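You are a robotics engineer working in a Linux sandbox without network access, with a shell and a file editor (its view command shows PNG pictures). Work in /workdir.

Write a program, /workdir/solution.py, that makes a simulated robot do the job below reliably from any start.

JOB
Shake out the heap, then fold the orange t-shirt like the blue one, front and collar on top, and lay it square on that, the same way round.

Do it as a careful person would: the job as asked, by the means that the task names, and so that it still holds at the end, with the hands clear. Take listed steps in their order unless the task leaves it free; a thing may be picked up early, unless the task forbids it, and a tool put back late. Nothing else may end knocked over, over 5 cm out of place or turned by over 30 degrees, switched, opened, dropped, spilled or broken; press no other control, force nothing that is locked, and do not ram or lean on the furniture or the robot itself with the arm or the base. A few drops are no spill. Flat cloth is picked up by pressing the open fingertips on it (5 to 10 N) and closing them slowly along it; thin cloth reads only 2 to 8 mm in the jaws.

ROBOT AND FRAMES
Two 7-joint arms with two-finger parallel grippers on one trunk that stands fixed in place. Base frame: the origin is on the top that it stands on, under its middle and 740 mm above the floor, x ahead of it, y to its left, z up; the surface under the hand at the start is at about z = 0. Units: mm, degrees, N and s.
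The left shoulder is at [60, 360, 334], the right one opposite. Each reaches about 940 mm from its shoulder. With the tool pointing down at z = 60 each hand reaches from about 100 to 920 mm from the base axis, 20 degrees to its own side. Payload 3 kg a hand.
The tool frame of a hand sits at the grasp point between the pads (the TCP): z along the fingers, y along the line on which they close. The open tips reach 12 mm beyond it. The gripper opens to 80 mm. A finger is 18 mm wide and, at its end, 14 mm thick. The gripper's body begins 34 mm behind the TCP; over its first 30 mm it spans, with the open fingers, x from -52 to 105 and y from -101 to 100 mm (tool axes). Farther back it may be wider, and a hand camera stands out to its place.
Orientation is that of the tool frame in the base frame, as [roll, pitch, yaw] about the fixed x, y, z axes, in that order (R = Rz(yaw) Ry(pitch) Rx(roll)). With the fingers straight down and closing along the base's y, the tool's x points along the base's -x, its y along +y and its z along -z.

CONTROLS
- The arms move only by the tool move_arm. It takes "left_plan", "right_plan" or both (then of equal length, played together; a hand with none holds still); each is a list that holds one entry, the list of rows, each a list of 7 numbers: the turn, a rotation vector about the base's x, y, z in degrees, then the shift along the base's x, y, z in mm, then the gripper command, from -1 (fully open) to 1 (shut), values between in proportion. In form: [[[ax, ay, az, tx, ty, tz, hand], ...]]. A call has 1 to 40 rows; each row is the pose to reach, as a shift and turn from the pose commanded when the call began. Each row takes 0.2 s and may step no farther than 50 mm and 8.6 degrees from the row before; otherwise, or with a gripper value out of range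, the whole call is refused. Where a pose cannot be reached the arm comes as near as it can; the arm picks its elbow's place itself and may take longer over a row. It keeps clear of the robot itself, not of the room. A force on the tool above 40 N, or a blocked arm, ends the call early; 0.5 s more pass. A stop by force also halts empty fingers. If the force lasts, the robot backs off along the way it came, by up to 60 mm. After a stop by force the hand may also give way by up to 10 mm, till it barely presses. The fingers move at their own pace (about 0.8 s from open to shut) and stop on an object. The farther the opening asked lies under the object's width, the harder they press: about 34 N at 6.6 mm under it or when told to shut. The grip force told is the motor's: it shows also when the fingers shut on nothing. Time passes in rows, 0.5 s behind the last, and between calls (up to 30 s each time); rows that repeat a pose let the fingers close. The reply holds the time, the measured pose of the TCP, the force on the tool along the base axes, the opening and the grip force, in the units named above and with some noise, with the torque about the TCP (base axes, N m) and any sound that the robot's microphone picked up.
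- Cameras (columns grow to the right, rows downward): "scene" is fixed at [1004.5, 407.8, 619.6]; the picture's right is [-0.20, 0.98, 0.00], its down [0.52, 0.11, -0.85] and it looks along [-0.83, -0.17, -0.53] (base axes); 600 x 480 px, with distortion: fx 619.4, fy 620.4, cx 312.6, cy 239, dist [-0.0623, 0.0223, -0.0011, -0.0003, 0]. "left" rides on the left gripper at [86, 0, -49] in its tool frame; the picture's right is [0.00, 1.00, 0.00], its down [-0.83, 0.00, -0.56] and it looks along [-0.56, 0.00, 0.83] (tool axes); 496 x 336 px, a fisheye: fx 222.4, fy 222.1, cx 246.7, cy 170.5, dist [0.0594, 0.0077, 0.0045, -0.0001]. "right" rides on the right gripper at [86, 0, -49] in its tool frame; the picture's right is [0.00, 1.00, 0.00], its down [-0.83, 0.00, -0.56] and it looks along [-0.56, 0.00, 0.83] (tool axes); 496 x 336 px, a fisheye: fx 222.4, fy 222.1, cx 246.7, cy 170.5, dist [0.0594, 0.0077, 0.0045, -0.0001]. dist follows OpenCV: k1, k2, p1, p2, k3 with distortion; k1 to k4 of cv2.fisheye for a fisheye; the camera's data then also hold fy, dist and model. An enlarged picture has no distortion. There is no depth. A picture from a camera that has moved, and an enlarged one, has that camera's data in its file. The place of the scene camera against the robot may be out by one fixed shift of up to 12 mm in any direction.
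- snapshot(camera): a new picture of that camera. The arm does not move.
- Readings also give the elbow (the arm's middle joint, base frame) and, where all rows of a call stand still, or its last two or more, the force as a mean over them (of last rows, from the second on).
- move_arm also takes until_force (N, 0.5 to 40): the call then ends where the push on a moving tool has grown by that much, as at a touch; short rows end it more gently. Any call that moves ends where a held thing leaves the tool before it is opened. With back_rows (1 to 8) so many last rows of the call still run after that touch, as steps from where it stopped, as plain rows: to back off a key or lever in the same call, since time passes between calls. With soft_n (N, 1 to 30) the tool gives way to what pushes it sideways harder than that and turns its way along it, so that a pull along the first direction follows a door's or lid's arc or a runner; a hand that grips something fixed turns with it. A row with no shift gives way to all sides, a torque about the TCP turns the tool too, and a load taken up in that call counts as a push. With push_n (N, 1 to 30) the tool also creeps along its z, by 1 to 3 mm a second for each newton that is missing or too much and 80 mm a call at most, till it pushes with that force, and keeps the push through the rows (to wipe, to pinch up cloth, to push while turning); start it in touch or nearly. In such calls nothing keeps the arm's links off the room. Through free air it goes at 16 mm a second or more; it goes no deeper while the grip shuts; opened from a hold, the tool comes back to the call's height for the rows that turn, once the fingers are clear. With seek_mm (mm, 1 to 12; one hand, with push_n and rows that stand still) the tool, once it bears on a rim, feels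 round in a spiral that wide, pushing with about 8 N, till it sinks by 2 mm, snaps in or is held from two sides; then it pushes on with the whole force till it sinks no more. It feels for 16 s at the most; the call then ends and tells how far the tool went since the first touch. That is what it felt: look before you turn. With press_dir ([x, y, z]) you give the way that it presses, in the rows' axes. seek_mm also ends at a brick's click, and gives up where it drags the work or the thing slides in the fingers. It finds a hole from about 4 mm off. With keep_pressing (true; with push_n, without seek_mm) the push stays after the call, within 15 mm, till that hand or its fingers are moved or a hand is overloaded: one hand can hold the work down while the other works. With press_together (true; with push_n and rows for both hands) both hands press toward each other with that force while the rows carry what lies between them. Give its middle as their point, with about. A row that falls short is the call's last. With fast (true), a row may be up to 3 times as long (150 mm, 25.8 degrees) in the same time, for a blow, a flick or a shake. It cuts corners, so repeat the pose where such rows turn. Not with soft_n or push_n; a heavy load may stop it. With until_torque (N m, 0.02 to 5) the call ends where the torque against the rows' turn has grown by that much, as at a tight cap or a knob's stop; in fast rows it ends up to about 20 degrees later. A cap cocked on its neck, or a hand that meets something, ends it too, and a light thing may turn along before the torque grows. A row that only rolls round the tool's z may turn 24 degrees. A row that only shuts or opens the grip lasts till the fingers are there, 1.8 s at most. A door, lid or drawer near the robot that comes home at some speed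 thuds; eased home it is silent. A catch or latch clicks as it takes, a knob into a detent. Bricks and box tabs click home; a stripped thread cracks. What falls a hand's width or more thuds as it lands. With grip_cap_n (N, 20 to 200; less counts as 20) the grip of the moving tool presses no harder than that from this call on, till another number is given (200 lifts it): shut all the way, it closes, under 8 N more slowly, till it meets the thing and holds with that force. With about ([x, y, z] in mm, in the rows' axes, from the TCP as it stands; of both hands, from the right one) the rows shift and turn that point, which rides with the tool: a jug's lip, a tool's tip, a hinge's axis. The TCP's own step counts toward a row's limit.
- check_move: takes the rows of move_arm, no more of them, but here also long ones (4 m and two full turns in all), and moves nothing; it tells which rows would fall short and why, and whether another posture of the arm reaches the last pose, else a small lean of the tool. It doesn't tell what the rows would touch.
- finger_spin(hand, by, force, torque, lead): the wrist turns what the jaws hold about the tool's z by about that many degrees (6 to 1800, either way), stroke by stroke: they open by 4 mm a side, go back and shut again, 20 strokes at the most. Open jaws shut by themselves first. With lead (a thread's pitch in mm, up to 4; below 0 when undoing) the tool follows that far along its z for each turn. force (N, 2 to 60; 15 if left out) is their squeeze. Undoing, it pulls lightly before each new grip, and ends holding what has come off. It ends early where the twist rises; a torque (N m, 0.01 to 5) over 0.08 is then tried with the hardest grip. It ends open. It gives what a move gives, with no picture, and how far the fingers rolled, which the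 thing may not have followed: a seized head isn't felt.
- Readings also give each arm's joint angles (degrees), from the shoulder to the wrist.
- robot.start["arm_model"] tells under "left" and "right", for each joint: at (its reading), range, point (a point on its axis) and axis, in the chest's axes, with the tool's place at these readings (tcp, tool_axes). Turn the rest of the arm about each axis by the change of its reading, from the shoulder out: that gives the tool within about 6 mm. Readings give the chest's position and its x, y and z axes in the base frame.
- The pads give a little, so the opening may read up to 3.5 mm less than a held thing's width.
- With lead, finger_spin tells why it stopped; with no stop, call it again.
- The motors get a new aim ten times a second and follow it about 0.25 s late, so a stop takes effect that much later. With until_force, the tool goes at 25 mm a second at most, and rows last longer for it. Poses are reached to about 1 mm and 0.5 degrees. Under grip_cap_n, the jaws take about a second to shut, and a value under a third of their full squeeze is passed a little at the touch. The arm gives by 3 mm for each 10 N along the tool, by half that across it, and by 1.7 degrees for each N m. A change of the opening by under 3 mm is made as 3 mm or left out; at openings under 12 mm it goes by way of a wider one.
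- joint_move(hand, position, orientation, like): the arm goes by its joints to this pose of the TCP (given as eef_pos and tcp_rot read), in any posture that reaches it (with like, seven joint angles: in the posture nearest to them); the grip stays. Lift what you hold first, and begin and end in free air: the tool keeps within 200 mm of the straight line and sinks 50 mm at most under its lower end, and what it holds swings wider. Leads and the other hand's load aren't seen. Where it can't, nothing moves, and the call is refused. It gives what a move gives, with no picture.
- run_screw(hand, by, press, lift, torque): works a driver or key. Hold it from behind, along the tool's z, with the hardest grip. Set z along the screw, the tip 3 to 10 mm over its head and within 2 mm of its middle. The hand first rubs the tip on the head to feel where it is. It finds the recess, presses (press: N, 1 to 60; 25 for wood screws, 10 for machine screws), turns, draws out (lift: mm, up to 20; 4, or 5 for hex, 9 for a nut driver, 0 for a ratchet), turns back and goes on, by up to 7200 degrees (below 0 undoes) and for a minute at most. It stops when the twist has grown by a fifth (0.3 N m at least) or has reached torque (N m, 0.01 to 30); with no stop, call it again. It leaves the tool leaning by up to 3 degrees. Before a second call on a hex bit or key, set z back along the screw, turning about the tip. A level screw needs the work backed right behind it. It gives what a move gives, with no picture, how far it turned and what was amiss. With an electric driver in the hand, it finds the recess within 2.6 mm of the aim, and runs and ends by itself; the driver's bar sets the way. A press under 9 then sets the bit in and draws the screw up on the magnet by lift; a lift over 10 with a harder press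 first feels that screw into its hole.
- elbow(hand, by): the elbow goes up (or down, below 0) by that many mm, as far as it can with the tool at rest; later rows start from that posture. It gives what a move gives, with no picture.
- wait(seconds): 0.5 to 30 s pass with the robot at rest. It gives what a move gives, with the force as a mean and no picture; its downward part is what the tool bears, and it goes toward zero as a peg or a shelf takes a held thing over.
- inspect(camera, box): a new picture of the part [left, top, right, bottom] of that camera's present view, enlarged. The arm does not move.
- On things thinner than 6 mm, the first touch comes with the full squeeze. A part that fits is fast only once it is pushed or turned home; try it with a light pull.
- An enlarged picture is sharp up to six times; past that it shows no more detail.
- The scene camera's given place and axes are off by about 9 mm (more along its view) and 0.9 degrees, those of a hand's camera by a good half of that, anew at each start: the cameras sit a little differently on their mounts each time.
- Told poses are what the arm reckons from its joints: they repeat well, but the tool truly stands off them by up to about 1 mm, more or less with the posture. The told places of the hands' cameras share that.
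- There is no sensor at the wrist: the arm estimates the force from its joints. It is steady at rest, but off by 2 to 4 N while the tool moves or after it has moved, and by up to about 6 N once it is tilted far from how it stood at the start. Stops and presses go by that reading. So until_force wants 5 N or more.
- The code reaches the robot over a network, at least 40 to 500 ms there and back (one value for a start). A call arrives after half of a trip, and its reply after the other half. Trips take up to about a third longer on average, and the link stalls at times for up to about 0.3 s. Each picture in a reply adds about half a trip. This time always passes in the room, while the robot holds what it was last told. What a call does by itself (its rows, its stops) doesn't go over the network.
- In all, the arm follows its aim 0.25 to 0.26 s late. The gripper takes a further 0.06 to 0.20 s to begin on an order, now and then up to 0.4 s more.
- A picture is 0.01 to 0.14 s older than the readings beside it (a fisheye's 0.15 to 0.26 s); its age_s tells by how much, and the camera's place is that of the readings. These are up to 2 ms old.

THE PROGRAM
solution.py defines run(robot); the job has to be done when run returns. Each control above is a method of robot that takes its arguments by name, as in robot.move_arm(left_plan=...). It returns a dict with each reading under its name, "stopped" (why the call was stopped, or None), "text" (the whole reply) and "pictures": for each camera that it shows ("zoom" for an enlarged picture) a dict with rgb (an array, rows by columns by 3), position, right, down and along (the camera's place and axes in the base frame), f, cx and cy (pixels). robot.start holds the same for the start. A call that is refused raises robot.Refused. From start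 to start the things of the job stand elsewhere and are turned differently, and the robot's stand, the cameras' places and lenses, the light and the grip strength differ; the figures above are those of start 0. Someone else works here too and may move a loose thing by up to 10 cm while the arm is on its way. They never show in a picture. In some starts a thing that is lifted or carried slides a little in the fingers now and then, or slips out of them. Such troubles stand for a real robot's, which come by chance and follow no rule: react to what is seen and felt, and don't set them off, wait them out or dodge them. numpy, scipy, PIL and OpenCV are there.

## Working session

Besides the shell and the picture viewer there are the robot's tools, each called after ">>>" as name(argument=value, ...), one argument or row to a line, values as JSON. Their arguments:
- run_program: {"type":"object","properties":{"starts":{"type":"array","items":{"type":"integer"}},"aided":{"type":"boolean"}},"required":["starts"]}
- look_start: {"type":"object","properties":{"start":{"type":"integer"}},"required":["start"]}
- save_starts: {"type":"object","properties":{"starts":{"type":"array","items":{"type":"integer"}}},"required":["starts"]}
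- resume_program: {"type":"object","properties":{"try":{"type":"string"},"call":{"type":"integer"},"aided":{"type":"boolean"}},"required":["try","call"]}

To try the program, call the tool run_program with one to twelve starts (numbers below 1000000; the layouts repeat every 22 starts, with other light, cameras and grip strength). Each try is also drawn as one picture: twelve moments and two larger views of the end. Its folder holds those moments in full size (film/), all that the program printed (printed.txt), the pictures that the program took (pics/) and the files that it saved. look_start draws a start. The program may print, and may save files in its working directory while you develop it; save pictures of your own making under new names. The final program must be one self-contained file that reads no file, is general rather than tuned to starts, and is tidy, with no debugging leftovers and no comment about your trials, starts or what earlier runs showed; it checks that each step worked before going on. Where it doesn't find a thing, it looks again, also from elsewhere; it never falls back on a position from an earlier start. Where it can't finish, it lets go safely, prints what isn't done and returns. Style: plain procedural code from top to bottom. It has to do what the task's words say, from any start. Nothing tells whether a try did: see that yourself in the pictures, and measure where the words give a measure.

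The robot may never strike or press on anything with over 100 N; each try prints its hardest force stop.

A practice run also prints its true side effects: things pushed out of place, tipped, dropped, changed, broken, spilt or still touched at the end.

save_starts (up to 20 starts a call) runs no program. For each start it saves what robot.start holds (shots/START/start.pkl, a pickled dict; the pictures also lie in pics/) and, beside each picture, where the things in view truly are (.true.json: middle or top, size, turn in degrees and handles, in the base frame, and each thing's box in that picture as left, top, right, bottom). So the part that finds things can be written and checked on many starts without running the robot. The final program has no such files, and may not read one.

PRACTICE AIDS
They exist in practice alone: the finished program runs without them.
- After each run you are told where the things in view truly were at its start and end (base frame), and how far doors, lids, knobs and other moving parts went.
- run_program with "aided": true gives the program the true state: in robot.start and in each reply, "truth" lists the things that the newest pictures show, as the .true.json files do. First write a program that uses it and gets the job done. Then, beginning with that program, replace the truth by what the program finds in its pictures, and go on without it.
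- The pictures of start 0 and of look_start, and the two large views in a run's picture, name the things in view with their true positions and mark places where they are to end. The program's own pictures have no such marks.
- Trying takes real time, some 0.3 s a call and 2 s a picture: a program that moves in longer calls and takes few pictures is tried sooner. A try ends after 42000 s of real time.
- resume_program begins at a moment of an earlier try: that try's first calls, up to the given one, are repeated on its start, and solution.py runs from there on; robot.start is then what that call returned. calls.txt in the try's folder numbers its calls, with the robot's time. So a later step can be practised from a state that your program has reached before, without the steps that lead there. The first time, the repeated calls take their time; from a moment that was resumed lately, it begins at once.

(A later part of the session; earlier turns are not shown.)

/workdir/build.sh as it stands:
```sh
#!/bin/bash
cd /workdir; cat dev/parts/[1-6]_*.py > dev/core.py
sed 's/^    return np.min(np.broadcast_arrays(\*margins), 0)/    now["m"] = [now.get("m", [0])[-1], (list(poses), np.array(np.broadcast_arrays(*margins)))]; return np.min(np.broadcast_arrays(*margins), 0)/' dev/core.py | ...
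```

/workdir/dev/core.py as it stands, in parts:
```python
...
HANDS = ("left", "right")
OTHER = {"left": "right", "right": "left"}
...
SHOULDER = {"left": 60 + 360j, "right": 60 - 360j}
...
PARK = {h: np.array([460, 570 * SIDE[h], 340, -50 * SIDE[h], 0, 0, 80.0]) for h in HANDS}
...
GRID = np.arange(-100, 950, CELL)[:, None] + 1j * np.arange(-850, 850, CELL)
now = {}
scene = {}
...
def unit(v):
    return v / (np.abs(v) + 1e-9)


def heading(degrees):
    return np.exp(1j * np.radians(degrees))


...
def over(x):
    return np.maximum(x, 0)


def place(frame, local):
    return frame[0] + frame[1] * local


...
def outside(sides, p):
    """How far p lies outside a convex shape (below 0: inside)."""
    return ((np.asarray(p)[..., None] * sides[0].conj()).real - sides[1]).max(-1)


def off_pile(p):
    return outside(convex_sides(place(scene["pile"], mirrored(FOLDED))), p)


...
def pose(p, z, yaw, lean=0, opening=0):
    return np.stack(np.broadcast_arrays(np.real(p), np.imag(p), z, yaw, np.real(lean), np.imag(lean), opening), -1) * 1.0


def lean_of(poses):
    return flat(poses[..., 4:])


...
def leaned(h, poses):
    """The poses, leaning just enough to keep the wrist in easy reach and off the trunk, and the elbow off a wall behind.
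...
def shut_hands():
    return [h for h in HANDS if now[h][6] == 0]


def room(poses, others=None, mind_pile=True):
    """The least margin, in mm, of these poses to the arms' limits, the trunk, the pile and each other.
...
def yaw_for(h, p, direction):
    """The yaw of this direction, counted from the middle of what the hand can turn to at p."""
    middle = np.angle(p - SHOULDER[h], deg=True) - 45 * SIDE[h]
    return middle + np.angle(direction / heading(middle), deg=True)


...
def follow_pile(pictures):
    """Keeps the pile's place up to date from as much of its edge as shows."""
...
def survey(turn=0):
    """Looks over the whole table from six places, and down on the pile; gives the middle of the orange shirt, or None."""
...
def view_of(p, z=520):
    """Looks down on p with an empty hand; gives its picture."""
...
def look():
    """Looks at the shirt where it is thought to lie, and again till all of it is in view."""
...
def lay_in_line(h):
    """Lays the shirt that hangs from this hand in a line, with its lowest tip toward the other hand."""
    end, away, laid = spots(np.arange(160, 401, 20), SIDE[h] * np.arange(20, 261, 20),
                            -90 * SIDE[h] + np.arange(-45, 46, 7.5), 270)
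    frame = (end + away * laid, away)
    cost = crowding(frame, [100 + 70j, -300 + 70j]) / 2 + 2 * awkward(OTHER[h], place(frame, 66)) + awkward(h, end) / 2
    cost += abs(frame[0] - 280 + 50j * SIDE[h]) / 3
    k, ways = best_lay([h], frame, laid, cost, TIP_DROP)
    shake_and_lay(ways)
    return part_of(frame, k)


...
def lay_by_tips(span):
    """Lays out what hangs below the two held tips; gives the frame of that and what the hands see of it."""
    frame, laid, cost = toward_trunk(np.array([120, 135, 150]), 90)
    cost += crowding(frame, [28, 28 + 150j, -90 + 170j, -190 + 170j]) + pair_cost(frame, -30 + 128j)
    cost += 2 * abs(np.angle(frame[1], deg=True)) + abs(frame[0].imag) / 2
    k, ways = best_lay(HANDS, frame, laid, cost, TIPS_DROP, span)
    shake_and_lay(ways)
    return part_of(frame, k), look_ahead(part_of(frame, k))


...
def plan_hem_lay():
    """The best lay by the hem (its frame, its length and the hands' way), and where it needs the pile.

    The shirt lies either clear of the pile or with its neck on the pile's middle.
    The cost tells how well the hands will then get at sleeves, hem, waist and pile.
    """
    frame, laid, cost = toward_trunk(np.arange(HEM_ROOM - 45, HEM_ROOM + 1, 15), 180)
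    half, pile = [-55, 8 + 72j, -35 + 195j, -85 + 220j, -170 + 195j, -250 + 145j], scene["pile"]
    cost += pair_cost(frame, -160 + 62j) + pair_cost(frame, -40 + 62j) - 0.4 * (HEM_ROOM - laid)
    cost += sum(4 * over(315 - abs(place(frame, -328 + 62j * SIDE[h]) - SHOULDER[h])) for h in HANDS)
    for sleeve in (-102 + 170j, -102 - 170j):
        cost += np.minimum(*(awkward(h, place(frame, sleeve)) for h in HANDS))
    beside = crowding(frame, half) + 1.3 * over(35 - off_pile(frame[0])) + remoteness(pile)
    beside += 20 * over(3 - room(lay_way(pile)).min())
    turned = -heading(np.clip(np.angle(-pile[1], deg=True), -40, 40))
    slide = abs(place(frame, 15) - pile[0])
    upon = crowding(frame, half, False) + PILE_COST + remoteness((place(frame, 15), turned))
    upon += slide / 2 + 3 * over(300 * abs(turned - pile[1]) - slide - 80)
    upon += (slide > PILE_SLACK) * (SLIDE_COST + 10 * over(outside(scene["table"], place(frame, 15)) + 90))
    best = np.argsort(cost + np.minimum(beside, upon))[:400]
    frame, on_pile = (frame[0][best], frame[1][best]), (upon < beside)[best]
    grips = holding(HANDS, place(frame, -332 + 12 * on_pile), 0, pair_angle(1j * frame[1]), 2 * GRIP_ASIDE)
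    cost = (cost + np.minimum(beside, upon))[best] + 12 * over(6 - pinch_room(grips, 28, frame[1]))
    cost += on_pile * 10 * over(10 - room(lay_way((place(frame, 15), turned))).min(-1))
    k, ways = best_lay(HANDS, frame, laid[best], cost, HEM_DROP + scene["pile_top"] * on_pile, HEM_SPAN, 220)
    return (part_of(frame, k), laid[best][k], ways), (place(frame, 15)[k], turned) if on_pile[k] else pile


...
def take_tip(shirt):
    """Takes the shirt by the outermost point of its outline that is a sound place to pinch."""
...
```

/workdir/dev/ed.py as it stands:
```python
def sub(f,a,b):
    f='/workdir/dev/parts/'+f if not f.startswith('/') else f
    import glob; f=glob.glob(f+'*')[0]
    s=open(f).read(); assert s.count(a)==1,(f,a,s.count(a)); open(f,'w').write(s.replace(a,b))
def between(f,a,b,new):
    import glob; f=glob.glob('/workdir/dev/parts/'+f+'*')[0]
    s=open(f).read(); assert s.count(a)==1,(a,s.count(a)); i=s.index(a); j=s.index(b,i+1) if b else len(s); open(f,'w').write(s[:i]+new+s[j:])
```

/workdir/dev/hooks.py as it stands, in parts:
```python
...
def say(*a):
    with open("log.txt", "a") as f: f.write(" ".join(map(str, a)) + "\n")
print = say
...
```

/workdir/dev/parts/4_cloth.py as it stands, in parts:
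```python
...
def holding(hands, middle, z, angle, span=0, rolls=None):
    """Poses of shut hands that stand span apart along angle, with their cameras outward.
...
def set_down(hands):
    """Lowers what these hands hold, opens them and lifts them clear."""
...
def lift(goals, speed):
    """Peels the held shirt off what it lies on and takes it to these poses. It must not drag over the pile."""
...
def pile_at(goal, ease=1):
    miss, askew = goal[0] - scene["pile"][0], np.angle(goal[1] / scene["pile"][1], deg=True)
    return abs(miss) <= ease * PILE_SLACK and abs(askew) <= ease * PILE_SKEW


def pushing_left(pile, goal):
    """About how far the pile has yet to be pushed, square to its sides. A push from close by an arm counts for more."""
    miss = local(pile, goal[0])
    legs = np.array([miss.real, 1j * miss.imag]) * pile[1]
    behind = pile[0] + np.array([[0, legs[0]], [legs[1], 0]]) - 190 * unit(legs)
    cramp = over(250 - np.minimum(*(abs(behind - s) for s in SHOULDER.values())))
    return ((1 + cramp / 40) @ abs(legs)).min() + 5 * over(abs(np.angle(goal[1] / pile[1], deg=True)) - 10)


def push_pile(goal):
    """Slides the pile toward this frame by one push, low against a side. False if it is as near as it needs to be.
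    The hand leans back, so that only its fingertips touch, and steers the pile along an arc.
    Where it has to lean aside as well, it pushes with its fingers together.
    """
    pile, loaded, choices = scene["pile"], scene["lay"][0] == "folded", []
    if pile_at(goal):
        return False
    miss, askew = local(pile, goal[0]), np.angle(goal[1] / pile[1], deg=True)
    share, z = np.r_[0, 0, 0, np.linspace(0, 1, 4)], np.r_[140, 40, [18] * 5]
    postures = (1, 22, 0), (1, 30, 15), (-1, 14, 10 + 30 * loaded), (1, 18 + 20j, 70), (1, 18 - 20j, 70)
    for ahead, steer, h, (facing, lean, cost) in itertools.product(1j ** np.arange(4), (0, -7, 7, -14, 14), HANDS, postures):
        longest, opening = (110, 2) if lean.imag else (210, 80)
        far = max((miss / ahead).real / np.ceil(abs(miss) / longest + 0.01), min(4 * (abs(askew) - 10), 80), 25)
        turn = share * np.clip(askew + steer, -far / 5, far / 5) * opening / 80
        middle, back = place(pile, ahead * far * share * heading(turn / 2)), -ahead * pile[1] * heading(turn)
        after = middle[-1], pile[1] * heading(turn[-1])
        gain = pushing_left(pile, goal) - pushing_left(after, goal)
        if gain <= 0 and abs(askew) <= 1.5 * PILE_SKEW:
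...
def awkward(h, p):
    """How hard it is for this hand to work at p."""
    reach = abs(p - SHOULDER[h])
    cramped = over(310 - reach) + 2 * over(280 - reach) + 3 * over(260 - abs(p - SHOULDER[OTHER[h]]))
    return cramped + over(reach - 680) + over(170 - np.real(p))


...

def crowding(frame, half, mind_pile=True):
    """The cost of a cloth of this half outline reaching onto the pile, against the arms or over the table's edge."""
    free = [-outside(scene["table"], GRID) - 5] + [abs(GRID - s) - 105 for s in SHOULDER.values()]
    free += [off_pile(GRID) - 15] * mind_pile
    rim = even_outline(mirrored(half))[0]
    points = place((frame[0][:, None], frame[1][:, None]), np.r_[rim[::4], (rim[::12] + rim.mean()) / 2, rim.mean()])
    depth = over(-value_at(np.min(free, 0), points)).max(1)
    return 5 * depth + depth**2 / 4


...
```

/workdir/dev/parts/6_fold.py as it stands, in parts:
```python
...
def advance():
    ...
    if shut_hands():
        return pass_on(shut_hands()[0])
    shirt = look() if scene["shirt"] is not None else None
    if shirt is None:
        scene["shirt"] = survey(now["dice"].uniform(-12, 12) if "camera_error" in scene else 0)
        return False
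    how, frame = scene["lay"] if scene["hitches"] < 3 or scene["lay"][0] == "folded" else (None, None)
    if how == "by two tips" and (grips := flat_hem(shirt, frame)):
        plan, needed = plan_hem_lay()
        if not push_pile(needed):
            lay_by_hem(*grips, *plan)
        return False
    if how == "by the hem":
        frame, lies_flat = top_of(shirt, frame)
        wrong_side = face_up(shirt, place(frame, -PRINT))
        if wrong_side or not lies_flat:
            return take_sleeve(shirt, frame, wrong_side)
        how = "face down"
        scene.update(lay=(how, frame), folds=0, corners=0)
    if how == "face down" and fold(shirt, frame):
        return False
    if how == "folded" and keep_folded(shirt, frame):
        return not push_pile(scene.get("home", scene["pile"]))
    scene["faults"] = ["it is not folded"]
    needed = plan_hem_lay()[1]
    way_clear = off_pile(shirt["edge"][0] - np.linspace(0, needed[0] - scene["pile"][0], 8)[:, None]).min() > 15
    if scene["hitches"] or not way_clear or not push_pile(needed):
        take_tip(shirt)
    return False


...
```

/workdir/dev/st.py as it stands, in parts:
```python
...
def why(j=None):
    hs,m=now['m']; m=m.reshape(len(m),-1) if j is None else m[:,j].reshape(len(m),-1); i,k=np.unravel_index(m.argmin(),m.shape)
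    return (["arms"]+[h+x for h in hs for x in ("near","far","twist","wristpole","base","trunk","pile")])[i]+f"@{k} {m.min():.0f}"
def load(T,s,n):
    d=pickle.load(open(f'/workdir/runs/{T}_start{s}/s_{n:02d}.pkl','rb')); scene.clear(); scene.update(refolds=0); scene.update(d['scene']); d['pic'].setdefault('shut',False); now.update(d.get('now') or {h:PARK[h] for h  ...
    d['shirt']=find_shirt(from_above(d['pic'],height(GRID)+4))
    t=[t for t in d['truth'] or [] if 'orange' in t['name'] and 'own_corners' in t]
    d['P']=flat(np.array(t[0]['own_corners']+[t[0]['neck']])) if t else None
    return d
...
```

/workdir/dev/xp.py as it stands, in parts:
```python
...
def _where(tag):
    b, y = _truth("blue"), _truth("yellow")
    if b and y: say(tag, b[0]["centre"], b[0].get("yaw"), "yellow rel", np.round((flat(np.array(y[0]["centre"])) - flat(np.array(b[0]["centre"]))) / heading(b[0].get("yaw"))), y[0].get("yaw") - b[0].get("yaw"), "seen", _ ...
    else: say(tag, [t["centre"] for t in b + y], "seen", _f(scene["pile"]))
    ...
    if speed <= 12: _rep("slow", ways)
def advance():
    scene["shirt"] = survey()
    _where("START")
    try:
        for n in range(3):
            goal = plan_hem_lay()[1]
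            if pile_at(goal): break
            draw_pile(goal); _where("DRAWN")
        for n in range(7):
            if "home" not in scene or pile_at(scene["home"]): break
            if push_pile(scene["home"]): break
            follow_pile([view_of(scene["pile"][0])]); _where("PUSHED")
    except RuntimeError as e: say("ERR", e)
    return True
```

```bash
cd /workdir && cat > /tmp/a.py <<'EOF'
exec(open('/workdir/dev/st.py').read())
SC=pickle.load(open('/workdir/dev/scenes_all.pkl','rb'))
now.update({h:PARK[h].copy() for h in HANDS}); scene.update(SC[1])
print(scene['table'], scene['pile'])
for P in [184-566j,240-475j,277-388j,340-300j]:
  pile=(P,heading(148))
  for ahead in (heading(58),heading(-32)):
    back=-ahead
    for h in HANDS:
      for facing,lean in (1,22),(-1,14),(1,18+20j),(1,18-20j),(-1,10+20j),(-1,10-20j),(1j,18+20j),(1j,18-20j),(-1j,18+20j),(-1j,18-20j):
        yaw=yaw_for(h,P+120*back,facing*back)
        way=pose(P+ahead*np.array([-25,0,50,100])+105*back,20,yaw,lean*back,2)
        r=room({h:way},mind_pile=False)
        if r.min()>-40: print(P,round(np.angle(ahead,deg=True)),h,facing,lean,r.round(),why(),abs(lean_of(leaned(h,way)-way)).round())
EOF
python3 /tmp/a.py
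```

```text
(array([ 0.70710678+0.70710678j, -0.70710678+0.70710678j,
       -0.70710678-0.70710678j,  0.70710678-0.70710678j]), array([370.9848481 , 257.13203436, 404.52079361, 699.74505157])) (np.complex128(186.2073271142096-558.7172340934668j), np.complex128(-0.8464957046867033+0.5323955502696858j))
(184-566j) 58 right 1 22 [199. 160.  86.  22.] rightnear@3 22 [0. 0. 0. 0.]
(184-566j) 58 right -1 14 [151. 114.  45. -13.] rightnear@3 -13 [0. 0. 0. 0.]
(184-566j) 58 right 1 (18+20j) [200. 193. 170. 115.] rightnear@3 115 [0. 0. 0. 0.]
(184-566j) 58 right 1 (18-20j) [117.  77.  28. -17.] rightnear@3 -17 [ 0.  0. 14. 21.]
(184-566j) 58 right -1 (10+20j) [198. 193. 134.  84.] rightnear@3 84 [0. 0. 0. 0.]
(184-566j) 58 right 1j (18+20j) [240. 234. 170. 115.] rightnear@3 115 [0. 0. 0. 0.]
(184-566j) 58 right 1j (18-20j) [117.  77.  28.  32.] rightnear@2 28 [ 0.  0. 14. 32.]
(240-475j) 58 right 1 (18+20j) [133. 107.  64.  34.] rightnear@3 34 [0. 0. 0. 0.]
(240-475j) 58 right -1 (10+20j) [100.  77.  42.  20.] rightnear@3 20 [0. 0. 0. 0.]
(240-475j) 58 right 1j (18+20j) [133. 107.  64.  34.] rightnear@3 34 [0. 0. 0. 0.]
(240-475j) 58 right 1j (18-20j) [34. 34. 34. 35.] rightnear@1 34 [28. 34. 42. 46.]
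(277-388j) 58 right 1 (18+20j) [26. 11. -4. -8.] righttwist@3 -8 [ 0.  0. 23. 25.]
(277-388j) 58 right -1 (10+20j) [ 6. -4. 10. 29.] rightnear@1 -4 [ 0.  0. 23. 18.]
(277-388j) 58 right 1j (18+20j) [37. 35. 20. 27.] rightnear@2 20 [ 2.  4.  5. 11.]
(277-388j) 58 right 1j (18-20j) [23. 16. 19. 36.] rightnear@1 16 [46. 47. 48. 47.]
(277-388j) 58 right (-0-1j) (18+20j) [-2. 11. -6. 10.] rightnear@2 -6 [ 0.  0.  0. 18.]
(277-388j) -32 left 1j (18-20j) [-33. -30. -14.  11.] leftbase@0 -33 [0. 0. 0. 0.]
(340-300j) 58 left 1 22 [-0.  3.  2.  1.] arms@0 -0 [34. 28. 14.  0.]
(340-300j) 58 left 1 (18+20j) [-0.  3. 18. 40.] arms@0 -0 [36. 31. 22. 14.]
(340-300j) 58 right 1 (18+20j) [  4.   2.  11. -16.] righttwist@3 -16 [25. 19.  0.  0.]
(340-300j) 58 right -1 (10+20j) [29. 29. 39. 80.] rightnear@1 29 [18. 11.  0.  0.]
(340-300j) 58 right 1j (18+20j) [29. 32. 27. 62.] rightnear@2 27 [4. 4. 0. 0.]
(340-300j) 58 right 1j (18-20j) [32. 27. 34. 29.] rightnear@1 27 [46. 44. 40. 30.]
(340-300j) 58 right (-0-1j) (18+20j) [13. 27. 27. 62.] rightnear@0 13 [18. 18.  0.  0.]
(340-300j) 58 right (-0-1j) (18-20j) [-38. -24.  16.  29.] rightnear@0 -38 [37. 37. 37. 30.]
(340-300j) -32 left 1 22 [ 4.  5. 17. 39.] leftbase@0 4 [0. 0. 0. 0.]
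(340-300j) -32 left -1 14 [ 6. 10. 28. 54.] leftbase@0 6 [0. 0. 0. 0.]
(340-300j) -32 left 1 (18-20j) [ 27.  49.  79. 102.] leftwristpole@0 27 [0. 0. 0. 0.]
(340-300j) -32 left -1 (10-20j) [ 46.  58.  86. 106.] leftwristpole@0 46 [0. 0. 0. 0.]
(340-300j) -32 left 1j (18-20j) [ 27.  49.  89. 102.] leftwristpole@0 27 [0. 0. 0. 0.]
(340-300j) -32 right -1 14 [-33.  -5.  32.  28.] rightnear@0 -33 [38. 38. 33. 18.]
(340-300j) -32 right 1 (18-20j) [31. 30. 29. 57.] rightnear@2 29 [29. 22.  6.  0.]
(340-300j) -32 right -1 (10+20j) [-33.  -5.  28.  33.] rightnear@0 -33 [39. 39. 34. 24.]
(340-300j) -32 right -1 (10-20j) [29. 28. 33. 76.] rightnear@1 28 [20. 13.  0.  0.]
(340-300j) -32 right 1j (18-20j) [  6.  -1.  -6. -21.] righttwist@3 -21 [18. 18.  6.  0.]
(340-300j) -32 right (-0-1j) (18+20j) [-10.  -4.  22.  28.] rightnear@0 -10 [42. 41. 38. 30.]
(340-300j) -32 right (-0-1j) (18-20j) [28. 28. 30. 57.] rightnear@1 28 [15.  6.  2.  0.]
```

```bash
cd /workdir && cat > /tmp/e.py <<'EOF'
exec(open('/workdir/dev/ed.py').read())
sub('4_','''    behind = pile[0] + np.array([[0, legs[0]], [legs[1], 0]]) - 190 * unit(legs)
    cramp = over(250 - np.minimum(*(abs(behind - s) for s in SHOULDER.values())))
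''','''    behind = pile[0] + np.array([[0, legs[0]], [legs[1], 0]]) - 190 * unit(legs) + np.linspace(0, legs, 20)[:, None]
    cramp = over(250 - np.minimum(*(abs(behind - s) for s in SHOULDER.values()))).mean(0)
''')
sub('4_','''(1, 18 + 20j, 70), (1, 18 - 20j, 70)''','''(1j, 18 + 20j, 70), (-1j, 18 - 20j, 70)''')
EOF
python3 /tmp/e.py; ./build.sh; time V=1 python3 dev/t29.py 6 1
```

```text
1518 dev/core.py
1 rS-32/27+0:102 (242-469j)@137 rS-43/27+4:32 (304-405j)@142 rS-38/27+0:28 (350-347j)@145 rS-35/27+0:51 (386-291j)@149 l-211/22+0:32 (458-335j)@149 r-121/22+0:26 (490-277j)@157 => (492-277j)@157 | r67/22+0:240 (361-447j)@136 r46/22+0:47 (229-596j)@135 r-45/22+0:240 (184-552j)@147 | (-3+7j) 0
1 rS-32/27+0:102 (237-483j)@149 rS-31/27+0:39 (283-399j)@141 rS-39/27+17:23 (330-340j)@137 l-223/22+0:0 (372-371j)@138 rS-42/27+0:66 (435-307j)@130 rS-50/27+0:52 (507-251j)@128 => (494-240j)@140 | r38/22+0:240 (396-345j)@129 r39/22+0:135 (292-454j)@142 r52/30+0:11 (188-567j)@140 | (2-9j) -8
1 rS-32/27+0:102 (235-470j)@155 rS-25/27+0:34 (273-392j)@152 rS-28/27+5:30 (309-331j)@144 rS-36/27+19:-3 (358-266j)@144 l-36/14+0:31 (452-331j)@144 r54/14+0:74 (491-278j)@139 => (492-277j)@140 | r49/22+0:240 (348-427j)@136 r46/22+0:107 (275-499j)@142 r52/30+0:36 (219-577j)@137 r-43/22+0:240 (197-554j)@142 | (10+4j) -6
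1 rS-32/27+0:102 (239-469j)@148 rS-32/27+2:35 (287-383j)@153 rS-27/27+2:31 (322-334j)@157 rS-23/27+0:51 (355-283j)@161 rS71/27+19:12 (411-306j)@165 r-105/22+0:53 (423-257j)@163 l-17/14+0:47 (490-282j)@160 => (492-277j)@160 | r70/22+0:240 (383-424j)@143 r53/22+0:172 (316-515j)@142 r52/22+0:81 (247-611j)@139 r-41/22+0:240 (180-564j)@144 | (-6-5j) -3
1 rS-32/27+0:102 (233-473j)@148 rS-32/27+2:32 (292-389j)@150 rS-30/27+2:29 (328-329j)@151 rS-29/27+0:30 (356-275j)@152 rS-28/27+0:33 (370-247j)@156 l-24/14+0:31 (482-298j)@165 => (477-277j)@165 | r-15/22+0:232 (384-253j)@161 r71/22+0:154 (314-421j)@149 r59/30+0:28 (197-570j)@149 | (11-12j) 1
1 rS-32/27+0:102 (245-489j)@135 rS-45/27+0:37 (313-426j)@126 rS-54/27+6:30 (391-365j)@130 rS-50/27+0:33 (449-315j)@143 r53/14+0:55 (478-271j)@142 => (492-277j)@142 | r52/22+0:240 (340-426j)@130 r40/30+0:28 (186-564j)@133 | (-0-5j) -15
real	0m28.031s
user	0m26.729s
sys	0m1.143s
```

```bash
cd /workdir && cat > /tmp/e.py <<'EOF'
exec(open('/workdir/dev/ed.py').read())
sub('4_','''def crowding(frame, half, mind_pile=True):
    """The cost of a cloth of this half outline reaching onto the pile, against the arms or over the table's edge."""
    free = [-outside(scene["table"], GRID) - 5] + [abs(GRID - s) - 105 for s in SHOULDER.values()]
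    free += [off_pile(GRID) - 15] * mind_pile
''','''def off_track(p):
    """How far p lies from the pile on all of its way to where it is needed."""
    shifts = [0] if pile_at(scene["needed"]) else np.linspace(0, scene["needed"][0] - scene["pile"][0], 6)
    return np.min([off_pile(p - shift) for shift in shifts], 0)


def crowding(frame, half, *off_things):
    """The cost of a cloth of this half outline reaching against the arms, over the table's edge or onto these things."""
    free = [-outside(scene["table"], GRID) - 5] + [abs(GRID - s) - 105 for s in SHOULDER.values()]
    free += [off(GRID) - 15 for off in off_things]
''')
sub('5_','crowding(frame, [100 + 70j, -300 + 70j]) / 2 + 2 * awkward(OTHER[h], place(frame, 66)) + awkward(h, end) / 2\n    cost += abs(','crowding(frame, [100 + 70j, -300 + 70j], off_track) / 2 + 2 * awkward(OTHER[h], place(frame, 66))\n    cost += awkward(h, end) / 2 + abs(')
sub('5_','-190 + 170j]) +','-190 + 170j], off_track) +')
sub('5_','beside = crowding(frame, half) +','beside = crowding(frame, half, off_pile) +')
sub('5_','crowding(frame, half, False)','crowding(frame, half)')
sub('6_','''        plan, needed = plan_hem_lay()
        if not push_pile(needed):''','''        plan, scene["needed"] = plan_hem_lay()
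        if not push_pile(scene["needed"]):''')
sub('6_','''    needed = plan_hem_lay()[1]
    way_clear = off_pile(shirt["edge"][0] - np.linspace(0, needed[0] - scene["pile"][0], 8)[:, None]).min() > 15
    if scene["hitches"] or not way_clear or not push_pile(needed):''','''    scene["needed"] = plan_hem_lay()[1]
    if scene["hitches"] or off_track(shirt["edge"][0]).min() < 15 or not push_pile(scene["needed"]):''')
EOF
python3 /tmp/e.py; ./build.sh; time python3 dev/t29.py 2; cat dev/t25.py
```

```text
1523 dev/core.py
1 rS-32/27+0:102 rS-43/27+4:32 rS-38/27+0:28 rS-35/27+0:51 l-211/22+0:32 r-121/22+0:26 => (492-277j)@157 | r67/22+0:240 r46/22+0:47 r-45/22+0:240 | (-3+7j) 0
1 rS-32/27+0:102 rS-31/27+0:39 rS-39/27+17:23 l-223/22+0:0 rS-42/27+0:66 rS-50/27+0:52 => (494-240j)@140 | r38/22+0:240 r39/22+0:135 r52/30+0:11 | (2-9j) -8
2 r-137/22+0:26 r55/14+0:48 => (539-193j)@143 | l53/22+0:31 r47/22+0:136 | (4+9j) 10
2 r-137/22+0:26 r53/14+0:57 => (543-186j)@140 | l50/22+0:31 r52/22+0:130 | (-11+12j) 16
3 r61/14+0:112 r-38/14+0:12 => (495+0j)@-140 | r-45/22+0:127 l55/22+0:100 | (1-1j) -5
3 r61/14+0:112 r-35/14+0:25 => (495+0j)@-140 | r-39/22+0:145 l60/22+0:93 | (1-0j) -7
6 l-124/22+0:144 => (540+15j)@-140 | l51/22+0:102 | (-4+2j) -2
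6 l-124/22+0:144 => (540+15j)@-140 | l52/22+0:118 | (1-4j) -7
7 r43/14+0:124 l-136/22+0:116 => (527+81j)@-140 | l40/22+0:128 | (2+2j) 0
7 r43/14+0:124 => (507+50j)@-140 | l40/22+0:128 | (-3-1j) 0
8 l-39/22+0:125 => (520+185j)@-140 | r137/22+0:60 | (-1-3j) 1
8 l-39/22+0:125 => (520+185j)@-140 | r141/22+0:79 | (4-1j) 0
9 l-153/22+0:34 => (511+104j)@-149 | l31/22+0:178 | (5-15j) -4
9 l-153/22+0:34 r-66/22+0:48 => (512+142j)@-150 | l30/22+0:168 r129/22+0:47 | (-4-1j) 4
10 l84/22+0:117 => (526+151j)@-126 | l-126/22+0:177 | (-5-6j) -10
10 l84/22+0:117 l-28/14+0:127 => (589+117j)@-140 | l-127/22+0:200 l-97/22+0:240 l-5/22+6:36 | (-6-3j) -7
12 l-127/22+0:82 => (512+142j)@-146 | l34/22+0:118 | (13-4j) -1
12 l-127/22+0:82 => (512+142j)@-140 | l40/22+0:117 | (5-7j) -6
14 l-135/22+0:126 => (566+39j)@-140 | l41/22+0:124 | (-6+5j) -4
14 l-135/22+0:126 => (570+30j)@-140 | l42/22+0:142 | (5-6j) -5
15 l-138/22+0:94 => (520+185j)@-140 | l43/22+0:142 | (-9+15j) 8
15 l-138/22+0:94 r-42/22+0:74 => (520+185j)@-140 | l42/22+0:164 r135/22+0:46 | (-1+1j) 6
17 r-134/22+0:69 r59/14+0:159 => (551-207j)@153 | r63/22+0:215 r61/22+0:240 | (-3+11j) 13
17 r-134/22+0:69 r58/14+0:163 => (553-212j)@159 | r69/22+0:238 r57/22+0:228 | (-0-9j) 13
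# smoke test: one advance() from every saved look, against a dummy robot
exec(open('/workdir/dev/st.py').read())
import traceback,warnings,time
warnings.simplefilter('error',RuntimeWarning)
class R:
    class Refused(Exception): pass
    def rep():
        r={'stopped':None,'time':100}
        for h in HANDS: r.update({h+'_eef_pos':P[h][0].copy(),h+'_opening':max(P[h][2],4),h+'_tcp_rot':P[h][1].as_euler('xyz',degrees=True)})
        return r
    def move_arm(fast=False,until_force=None,**pl):
        for k,rows in pl.items():
            h=k[:-5]; rows=np.array(rows[0]); assert 1<=len(rows)<=40 and abs(rows[:,6]).max()<=1
            d=np.diff(np.vstack([np.zeros(7),rows]),axis=0); r=Rotation.from_rotvec(np.vstack([np.zeros(3),rows[:,:3]]),degrees=True)
            assert length(d[:,3:6]).max()<=50*(1+2*fast) and np.degrees((r[1:]*r[:-1].inv()).magnitude()).max()<=8.6*(1+2*fast)
            P[h]=[P[h][0]+rows[-1,3:6],r[-1]*P[h][1],40*(1-rows[-1,6])]
        return R.rep()
    def joint_move(hand,position,like,orientation): P[hand][:2]=np.array(position),Rotation.from_euler('xyz',orientation,degrees=True); return R.rep()
    def wait(seconds): return R.rep()
    def snapshot(camera): return {'pictures':{camera:PIC[camera] if len(shut_hands())==2 else d['pic']}}
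corrected=lambda p:p
CALLS=[]
for name in 'fold_side fold_corner fold_hem turn_over take_tip take_sleeve lay_by_hem lay_by_tips lay_in_line push_pile keep_folded'.split():
    def w(f,name):
        def g(*a,**k): CALLS.append(name); return f(*a,**k)
        return g
    globals()[name]=w(globals()[name],name)
for T,s,n,step,rest in looks(sys.argv[1].split(','),('start','line','tips','hem','sleeve','corner','half','folded','pushed')):
    if len(sys.argv)>2 and s not in sys.argv[2].split(','): continue
    d=load(T,s,n); CALLS.clear()
    PIC=dict(zip(HANDS,pickle.load(open(sorted(glob.glob(f'/workdir/runs/{T}_start{s}/m_*.pkl'))[0],'rb'))['pics']))
    P={h:[now[h][:3].copy(),turn_of(now[h]),now[h][6]] for h in HANDS}; now.update(robot=R,reply=R.rep(),dice=np.random.default_rng(0))
    try: r=advance()
    except RuntimeError as e: r=e
    except Exception: r=traceback.format_exc()[-500:]
    print(s,n,step,*CALLS,'->',r)
real	0m43.350s
user	0m41.397s
sys	0m1.758s
```

```bash
cd /workdir && sed -i "s/scene.update(d\['scene'\]); d\['pic'\]/scene.update(d['scene']); scene.setdefault('needed',scene.get('pile')); d['pic']/" dev/st.py && python3 - <<'EOF'
s=open('/workdir/dev/xp.py').read()
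s=s[:s.index('def advance():')]+'''def advance():
    scene["shirt"] = survey()
    _where("START")
    try:
        shirt = look(); scene["needed"] = plan_hem_lay()[1]
        if off_track(shirt["edge"][0]).min() < 15:
            take_tip(shirt); h = shut_hands()[0]
            lift(holding([h], 330 + 150j, 440, 90), 90); set_down([h])
        for n in range(9):
            if not push_pile(plan_hem_lay()[1]): break
            _where("THERE")
        scene["lay"] = "folded", None
        for n in range(7):
            if not push_pile(scene.get("home", scene["pile"])): break
            follow_pile([view_of(scene["pile"][0])]); _where("BACK")
    except RuntimeError as e: say("ERR", e)
    return True
'''
open('/workdir/dev/xp.py','w').write(s)
EOF
./build.sh dev/xp.py; time python3 dev/t25.py 070 1299,1300,1301,1306 2>&1 | tail -90
```

```text
1523 dev/core.py
1299 1 start take_tip -> False
1299 2 line lay_in_line lay_by_tips lay_by_tips lay_by_tips lay_by_tips -> None
1299 5 tips push_pile -> False
1299 9 line lay_in_line -> None
1299 10 line lay_in_line lay_by_tips lay_by_tips lay_by_tips lay_by_tips -> None
1299 13 tips push_pile -> False
1299 14 pushed take_tip -> False
1299 15 line lay_in_line lay_by_tips lay_by_tips lay_by_tips lay_by_tips -> None
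1299 18 tips push_pile -> False
1299 19 pushed push_pile -> False
1299 20 pushed push_pile -> False
1299 21 pushed push_pile -> False
1299 22 pushed push_pile -> False
1300 1 start take_tip -> False
1300 2 line lay_in_line lay_by_tips lay_by_tips lay_by_tips lay_by_tips -> None
1300 5 tips push_pile -> False
1300 6 pushed push_pile -> False
1300 7 pushed take_tip -> False
1300 8 line lay_in_line lay_by_tips lay_by_tips lay_by_tips lay_by_tips -> None
1300 13 line lay_in_line lay_by_tips lay_by_tips lay_by_tips lay_by_tips -> None
1300 15 tips push_pile lay_by_hem -> False
1300 16 hem fold_side -> False
1300 17 sleeve fold_side -> False
1300 18 sleeve fold_hem -> False
1300 22 line lay_in_line -> None
1301 1 start push_pile -> False
1301 2 pushed push_pile -> False
1301 3 pushed push_pile take_tip -> False
1301 4 line lay_in_line lay_by_tips -> None
1301 6 tips push_pile lay_by_hem -> False
1301 7 hem take_sleeve -> None
1301 8 line lay_in_line lay_by_tips -> None
1301 11 tips push_pile lay_by_hem -> False
1301 12 hem fold_side -> False
1301 13 sleeve fold_side -> False
1301 14 sleeve fold_hem -> False
1301 15 half turn_over -> False
folding it anew: it is not smooth
1301 16 folded keep_folded take_tip -> False
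real	0m42.164s
user	0m38.859s
sys	0m2.939s
```

>>> run_program(
  starts=[1299,1277,1300],
  aided=true,
)

```text
start 1299: the program ran to its end; ended at 173 s after 94 calls; force stops 0; side effects: none; picture: runs/073_start1299/film.png
truly, at the start (base frame, mm): orange t-shirt middle [390.0, -398.0, 33.0], its own corners (two of the hem, then the upper outer ends) [[303.0, -340.0, 3.0], [352.0, -414.0, 1.0], [372.0, -496.0, 4.0], [444.0, -313.0, 1.0]], the middle of its top edge [478.0, -447.0, 11.0], 23% lying open; folded blue t-shirt middle [181.0, -566.0, 30.0], turned 58.0 degrees; folded yellow t-shirt middle [171.0, -570.0, 10.0], turned 56.0 degrees
truly, at the end (base frame, mm): orange t-shirt middle [317.0, 114.0, 30.0], its own corners (two of the hem, then the upper outer ends) [[360.0, 186.0, 2.0], [283.0, 102.0, 1.0], [364.0, 93.0, 1.0], [327.0, 159.0, 37.0]], the middle of its top edge [384.0, 127.0, 29.0], 17% lying open; folded blue t-shirt middle [193.0, -567.0, 30.0], turned 64.0 degrees; folded yellow t-shirt middle [186.0, -571.0, 10.0], turned 62.0 degrees

start 1277: the program ran to its end; ended at 235 s after 115 calls; force stops 0; side effects: none; picture: runs/073_start1277/film.png
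truly, at the start (base frame, mm): orange t-shirt middle [390.0, -398.0, 33.0], its own corners (two of the hem, then the upper outer ends) [[303.0, -340.0, 3.0], [352.0, -414.0, 1.0], [372.0, -496.0, 4.0], [444.0, -313.0, 1.0]], the middle of its top edge [478.0, -447.0, 11.0], 23% lying open; folded blue t-shirt middle [181.0, -566.0, 30.0], turned 58.0 degrees; folded yellow t-shirt middle [171.0, -570.0, 10.0], turned 56.0 degrees
truly, at the end (base frame, mm): orange t-shirt middle [335.0, 127.0, 28.0], its own corners (two of the hem, then the upper outer ends) [[374.0, 117.0, 2.0], [277.0, 165.0, 2.0], [351.0, 116.0, 1.0], [341.0, 154.0, 54.0]], the middle of its top edge [327.0, 67.0, 7.0], 18% lying open; folded blue t-shirt middle [197.0, -560.0, 30.0], turned 55.0 degrees; folded yellow t-shirt middle [190.0, -564.0, 10.0], turned 54.0 degrees

start 1300: the program ran to its end; ended at 136 s after 59 calls; force stops 0; side effects: none; picture: runs/073_start1300/film.png
truly, at the start (base frame, mm): orange t-shirt middle [556.0, -365.0, 33.0], its own corners (two of the hem, then the upper outer ends) [[458.0, -330.0, 3.0], [523.0, -391.0, 1.0], [562.0, -465.0, 4.0], [587.0, -270.0, 1.0]], the middle of its top edge [653.0, -393.0, 11.0], 23% lying open; folded blue t-shirt middle [311.0, -499.0, 30.0], turned 44.0 degrees; folded yellow t-shirt middle [303.0, -498.0, 10.0], turned 41.0 degrees
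truly, at the end (base frame, mm): orange t-shirt middle [304.0, 122.0, 29.0], its own corners (two of the hem, then the upper outer ends) [[367.0, 149.0, 3.0], [297.0, 117.0, 1.0], [375.0, 103.0, 1.0], [339.0, 160.0, 33.0]], the middle of its top edge [348.0, 77.0, 23.0], 16% lying open; folded blue t-shirt middle [326.0, -497.0, 30.0], turned 54.0 degrees; folded yellow t-shirt middle [319.0, -500.0, 10.0], turned 53.0 degrees
```

```bash
cd /workdir; for s in 1299 1277 1300; do echo == $s; grep -v '^   pile\|blue at' runs/073_start$s/log.txt | sed 's/ q \[[^]]*\]//; s/ l\[.*op.*//' | cut -c1-150; done
```

```text
== 1299
survey t=28 c=19 (385.11242208370436-396.5488646482636j) ('(187,-562)@148', 41, [371.0, 257.0, 407.0, 699.0], [[-0.6, -1.3, 4.4, 0.4, 0.1, -0.2], [-0.
START [181.0, -566.0, 30.0] 58.0 yellow rel (-9+6j) -2.0 seen (187,-562)@148
L1 t=35 c=22 real=37 step=start mid (387,-393) area 27 print 769 whole True held []
   pinch t=45 c=26 r[434, -315, 15, 60, 0, 0] op 4.0 [z16.4 F3 4.0]
   wrist off right [201.0, -534.0, 18.0, -129.0, -19.0, -23.0, 80.0] [-54.1, 12.3, -3.2, 167.6, 71.5, 30.5, -0.1]
    slow None r [201, -534, 18, -129, -19, -23] z 18.0 F [-0.9, 0.2, -1.1]
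   pushed t=67 c=36 goal (492,-277)@148 thought (264,-447)@142
THERE [261.0, -447.0, 30.0] 51.0 yellow rel (-7+5j) -2.0 seen (264,-447)@142
    slow None r [257, -456, 20, -38, 6, -27] z 20.0 F [0.5, 0.5, -2.0]
   pushed t=79 c=43 goal (492,-277)@142 thought (320,-364)@146
THERE [318.0, -363.0, 30.0] 56.0 yellow rel (-7+6j) -2.0 seen (320,-364)@146
    slow None r [310, -380, 20, -34, 7, -26] z 19.8 F [-0.1, 0.6, -2.3]
   pushed t=91 c=50 goal (492,-277)@146 thought (366,-284)@150
THERE [363.0, -283.0, 30.0] 60.0 yellow rel (-7+5j) -2.0 seen (366,-284)@150
    slow None l [361, -280, 18, -30, -12, 7] z 18.1 F [-0.1, -0.4, -1.8]
   pushed t=112 c=59 goal (492,-277)@150 thought (463,-339)@153
THERE [461.0, -339.0, 30.0] 62.0 yellow rel (-6+6j) -2.0 seen (463,-339)@153
    slow None r [455, -373, 18, -110, -8, -21] z 17.7 F [-0.7, 0.1, -0.6]
   pushed t=124 c=66 goal (492,-277)@153 thought (489,-273)@160
THERE [487.0, -273.0, 30.0] 69.0 yellow rel (-6+4j) -2.0 seen (489,-273)@160
    slow None r [495, -306, 18, 45, 16, 15] z 17.8 F [0.8, 0.6, 0.4]
   pushed t=134 c=70 goal (187,-564)@148 thought (421,-379)@135
BACK [430.0, -378.0, 30.0] 49.0 yellow rel (-4+5j) -2.0 seen (433,-378)@139
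    slow None r [400, -414, 18, 51, 14, 17] z 18.4 F [1.2, 0.2, 0.0]
   pushed t=146 c=77 goal (187,-564)@148 thought (336,-494)@141
BACK [346.0, -493.0, 30.0] 55.0 yellow rel (-6+3j) -2.0 seen (349,-494)@145
   wrist off right [323.0, -534.0, 18.0, 51.0, 14.0, 17.0, 80.0] [-24.7, 16.1, -8.0, 158.0, -67.2, 21.4, -17.3]
    slow None r [323, -534, 18, 51, 14, 17] z 18.8 F [1.0, 0.8, -1.3]
   pushed t=159 c=84 goal (187,-564)@148 thought (259,-614)@141
BACK [267.0, -612.0, 30.0] 54.0 yellow rel (-6+3j) -1.0 seen (270,-612)@145
    slow None r [289, -612, 18, -25, 20, -9] z 18.4 F [0.7, 0.5, -1.2]
   pushed t=170 c=91 goal (187,-564)@148 thought (187,-565)@155
BACK [193.0, -567.0, 30.0] 64.0 yellow rel (-7+5j) -2.0 seen (196,-567)@154
Not done with the orange t-shirt: it was not found
end t=173 c=94 real=385
== 1277
survey t=32 c=19 (382.8763555177546-399.33978311715924j) ('(186,-561)@148', 43, [371.0, 257.0, 406.0, 697.0], [[2.1, 1.2, 3.6, -0.1, -0.2, 0.2], [3.8,
START [181.0, -566.0, 30.0] 58.0 yellow rel (-9+6j) -2.0 seen (186,-561)@148
L1 t=40 c=22 real=40 step=start mid (386,-393) area 28 print 1006 whole True held []
   pinch t=52 c=26 r[435, -315, 16, 60, 0, 0] op 3.8 [z16.7 F3 3.8]
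   wrist off right [204.0, -536.0, 18.0, -122.0, -16.0, -25.0, 80.0] [-50.6, 12.8, -5.9, 166.7, 66.0, 31.4, 0.0]
    slow None r [204, -536, 18, -122, -16, -25] z 17.6 F [-0.2, 0.1, 0.0]
   pushed t=76 c=36 goal (492,-277)@148 thought (260,-444)@147
THERE [257.0, -444.0, 30.0] 58.0 yellow rel (-7+6j) -3.0 seen (260,-444)@147
    slow None r [253, -457, 20, -33, 9, -26] z 20.7 F [-0.4, 1.1, 1.6]
   pushed t=90 c=43 goal (492,-277)@147 thought (306,-359)@151
THERE [303.0, -358.0, 30.0] 62.0 yellow rel (-7+5j) -3.0 seen (306,-359)@151
    slow None r [295, -378, 20, -29, 11, -25] z 19.8 F [-0.7, 1.8, 1.1]
   pushed t=103 c=50 goal (492,-277)@151 thought (343,-279)@155
THERE [340.0, -278.0, 30.0] 65.0 yellow rel (-7+6j) -2.0 seen (343,-279)@155
   wrist off right [302.0, -259.0, 20.0, 65.0, -8.0, 26.0, 2.0] [25.6, 13.0, 0.4, 163.9, -74.3, 27.6, 34.5]
    slow None r [302, -259, 20, 65, -8, 26] z 20.0 F [1.0, 0.2, 0.4]
   pushed t=118 c=57 goal (492,-277)@155 thought (415,-314)@154
THERE [414.0, -314.0, 30.0] 64.0 yellow rel (-6+6j) -2.0 seen (415,-314)@154
   wrist off right [359.0, -429.0, 40.0, 64.0, -6.0, -13.0, 80.0] [3.4, 10.9, -8.9, 162.0, 79.7, 14.4, -148.3]
    slow None r [400, -346, 18, 64, -6, -13] z 17.9 F [-0.5, 0.1, -0.5]
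   pushed t=132 c=64 goal (492,-277)@154 thought (442,-252)@154
THERE [440.0, -252.0, 30.0] 64.0 yellow rel (-6+6j) -2.0 seen (442,-252)@154
    slow None l [391, -227, 18, -206, -20, 10] z 18.2 F [0.4, -0.5, 1.8]
   pushed t=154 c=73 goal (492,-277)@154 thought (498,-279)@156
THERE [496.0, -279.0, 30.0] 66.0 yellow rel (-7+5j) -2.0 seen (498,-279)@156
    slow None r [541, -316, 18, -36, 18, -13] z 18.3 F [0.5, 0.8, 1.6]
   pushed t=163 c=77 goal (186,-563)@148 thought (450,-251)@144
BACK [461.0, -251.0, 30.0] 56.0 yellow rel (-6+5j) -1.0 seen (463,-251)@146
    slow None r [405, -337, 18, 51, 14, 17] z 18.5 F [1.4, 0.2, 0.0]
   pushed t=178 c=84 goal (186,-563)@148 thought (340,-417)@141
BACK [351.0, -416.0, 30.0] 54.0 yellow rel (-7+4j) -1.0 seen (353,-417)@144
    slow None r [417, -475, 18, -41, 16, -15] z 18.3 F [-0.8, 1.6, 0.4]
   pushed t=190 c=91 goal (186,-563)@148 thought (333,-401)@139
BACK [341.0, -403.0, 30.0] 49.0 yellow rel (-5+4j) -1.0 seen (343,-404)@139
    slow None r [336, -409, 18, 51, 14, 17] z 18.2 F [0.5, 0.9, 0.2]
   pushed t=204 c=98 goal (186,-563)@148 thought (271,-489)@141
BACK [280.0, -486.0, 30.0] 53.0 yellow rel (-7+3j) -1.0 seen (282,-487)@143
   wrist off right [274.0, -500.0, 18.0, 51.0, 19.0, 23.0, 80.0] [-24.7, 13.6, -2.5, 164.0, -73.0, 29.5, -5.2]
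    slow None r [274, -500, 18, 51, 19, 23] z 18.2 F [1.3, 1.0, -2.1]
   pushed t=218 c=105 goal (186,-563)@148 thought (209,-580)@141
BACK [217.0, -577.0, 30.0] 53.0 yellow rel (-6+3j) -1.0 seen (220,-577)@143
    slow None r [285, -617, 18, -32, 19, -12] z 18.5 F [-0.2, 0.5, 0.9]
   pushed t=231 c=112 goal (186,-563)@148 thought (191,-557)@148
BACK [197.0, -560.0, 30.0] 55.0 yellow rel (-7+3j) -1.0 seen (200,-560)@144
Not done with the orange t-shirt: it was not found
end t=234 c=115 real=504
== 1300
survey t=30 c=19 (549.8295826960891-366.2120384531352j) ('(313,-496)@133', 39, [523.0, 257.0, 257.0, 797.0], [[5.0, 3.7, 4.1, 0.0, 0.1, -0.2], [8.8, 1
START [311.0, -499.0, 30.0] 44.0 yellow rel (-5+6j) -3.0 seen (313,-496)@133
L1 t=38 c=22 real=38 step=start mid (549,-362) area 28 print 662 whole True held []
   pinch t=53 c=26 r[579, -273, 15, 75, 0, 0] op 3.8 [z16.4 F2 3.8]
   wrist off right [221.0, -586.0, 40.0, -136.0, -16.0, -15.0, 80.0] [-42.3, 8.4, -12.3, 164.8, 66.6, 25.5, 15.6]
   wrist off right [379.0, -435.0, 18.0, -123.0, -12.0, -18.0, 80.0] [-22.3, 17.4, 10.3, 155.8, 92.0, 17.6, 19.3]
    slow None r [379, -435, 18, -123, -12, -18] z 17.8 F [-0.7, 1.4, -0.1]
   pushed t=79 c=36 goal (546,-185)@140 thought (438,-346)@147
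THERE [437.0, -346.0, 30.0] 57.0 yellow rel (-8+5j) -2.0 seen (438,-346)@147
    slow None r [487, -270, 18, 57, -8, -12] z 17.9 F [-0.6, 1.0, -0.2]
   pushed t=96 c=43 goal (546,-185)@147 thought (537,-178)@147
THERE [536.0, -178.0, 30.0] 56.0 yellow rel (-6+6j) -1.0 seen (537,-178)@147
    slow None l [487, -255, 18, 51, 14, 17] z 17.8 F [-1.0, -0.6, -0.8]
   pushed t=113 c=48 goal (313,-497)@134 thought (422,-336)@141
BACK [434.0, -335.0, 30.0] 54.0 yellow rel (-6+4j) -1.0 seen (435,-335)@145
    slow None r [377, -417, 18, 51, 14, 17] z 18.6 F [1.4, 2.4, 1.1]
   pushed t=132 c=56 goal (313,-497)@134 thought (313,-497)@141
BACK [326.0, -497.0, 30.0] 54.0 yellow rel (-7+4j) -1.0 seen (327,-497)@144
Not done with the orange t-shirt: it was not found
end t=136 c=59 real=434
```

```bash
cd /workdir; ls runs/073_start1300 runs/073_start1300/pics | head -50; head -c 1500 runs/073_start1300/calls.txt; cat runs/073_start1300/pics/$(ls runs/073_start1300/pics | grep json | tail -1); cat dev/t30.py; df -h /workdir | tail -1
```

```text
runs/073_start1300:
calls.txt
film
film.png
log.txt
pics
printed.txt
s_01.pkl
solution.py
v_01.png

runs/073_start1300/pics:
000_left.json
000_left.png
000_right.json
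000_right.png
000_scene.json
000_scene.png
005_left.json
005_left.png
006_right.json
006_right.png
011_left.json
011_left.png
012_right.json
012_right.png
017_left.json
017_left.png
018_right.json
018_right.png
023_right.json
023_right.png
027_right.json
027_right.png
047_right.json
047_right.png
057_right.json
057_right.png
069_right.json
069_right.png
078_right.json
078_right.png
1 2.1 s joint_move
2 4.8 s joint_move
3 6.0 s wait
4 6.2 s snapshot
5 6.5 s snapshot
6 9.7 s joint_move
7 12.6 s joint_move
8 13.8 s wait
9 14.1 s snapshot
10 14.4 s snapshot
11 17.1 s joint_move
12 19.6 s joint_move
13 20.8 s wait
14 21.1 s snapshot
15 21.4 s snapshot
16 25.5 s joint_move
17 29.0 s joint_move
18 30.2 s wait
19 30.5 s snapshot
20 36.3 s joint_move
21 37.5 s wait
22 37.8 s snapshot
23 41.3 s joint_move
24 42.8 s move_arm
25 45.4 s move_arm
26 53.1 s move_arm
27 56.4 s move_arm
28 60.0 s move_arm
29 61.3 s move_arm
30 65.3 s joint_move
31 66.6 s move_arm
32 71.9 s move_arm
33 74.2 s move_arm
34 77.4 s joint_move
35 78.6 s wait
36 78.8 s snapshot
37 83.5 s joint_move
38 84.8 s move_arm
39 90.1 s move_arm
40 91.8 s move_arm
41 94.9 s joint_move
42 96.1 s wait
43 96.3 s snapshot
44 100.0 s joint_move
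45 104.6 s joint_move
46 105.9 s move_arm
47 111.2 s move_arm
48 112.9 s move_arm
49 117.7 s joint_move
50 119.7 s joint_move
51 120.9 s wait
52 121.1 s snapshot
53 123.3 s joint_move
54 124.6 s move_arm
55 129.9 s move_arm
56 131.5 s move_arm
57 134.3 s joint_move
58 135.6 s wait
59 135.8 s snapshot
{"position": [312.2, -498.5, 518.9], "right": [-0.0031, 1.0, 0.0026], "down": [0.9768, 0.0025, 0.2139], "along": [0.2139, 0.0032, -0.9768], "f": 222.4, "cx": 246.7, "cy": 170.5, "fy": 222.1, "dist": [0.0594, 0.0077, 0.0045, -0.0001], "model": "fisheye", "age_s": 0.232}# replay surveys: t30.py <try> <start> [n surveys]
import sys,json,glob; sys.path.insert(0,'/workdir/dev')
from st import *
from PIL import Image
def pic(f):
    p=json.load(open(f.replace('.png','.json'))); p['rgb']=np.array(Image.open(f).convert('RGB')); p['hand']='left' if 'left' in f else 'right'; p['shut']=False; p['position']=np.array(p['position']); return p
fs=sorted(glob.glob(f'/workdir/runs/{sys.argv[1]}_start{sys.argv[2]}/pics/*.png'))[3:]
for k in range(int(sys.argv[3])):
    P=[pic(f) for f in fs[6*k:6*k+6]]; calibrate(P); P=[corrected(p) for p in P]
    model=even_outline(mirrored(FOLDED)); views=[from_above(p,30) for p in P]
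    for blob in blobs(cleaned(median_seen([warmth(v) for v in views]) < -0.1, 10)):
        edge=outline(blob); fr=fits(edge, model, heading(np.arange(0, 360, 5)), 1)[0]; near=grown(blob,25)
        print(k,GRID[blob].mean().round(),area(blob),matched(edge,model,fr).mean().round(2),[(np.isfinite(v[near]).mean().round(2).item(),round(area(near & (warmth(v) < -0.1)) / area(blob),2).item()) for v in views], scene['camera_error'].round(1).tolist())
/dev/vda        252G  5.5G   76G   7% /
```

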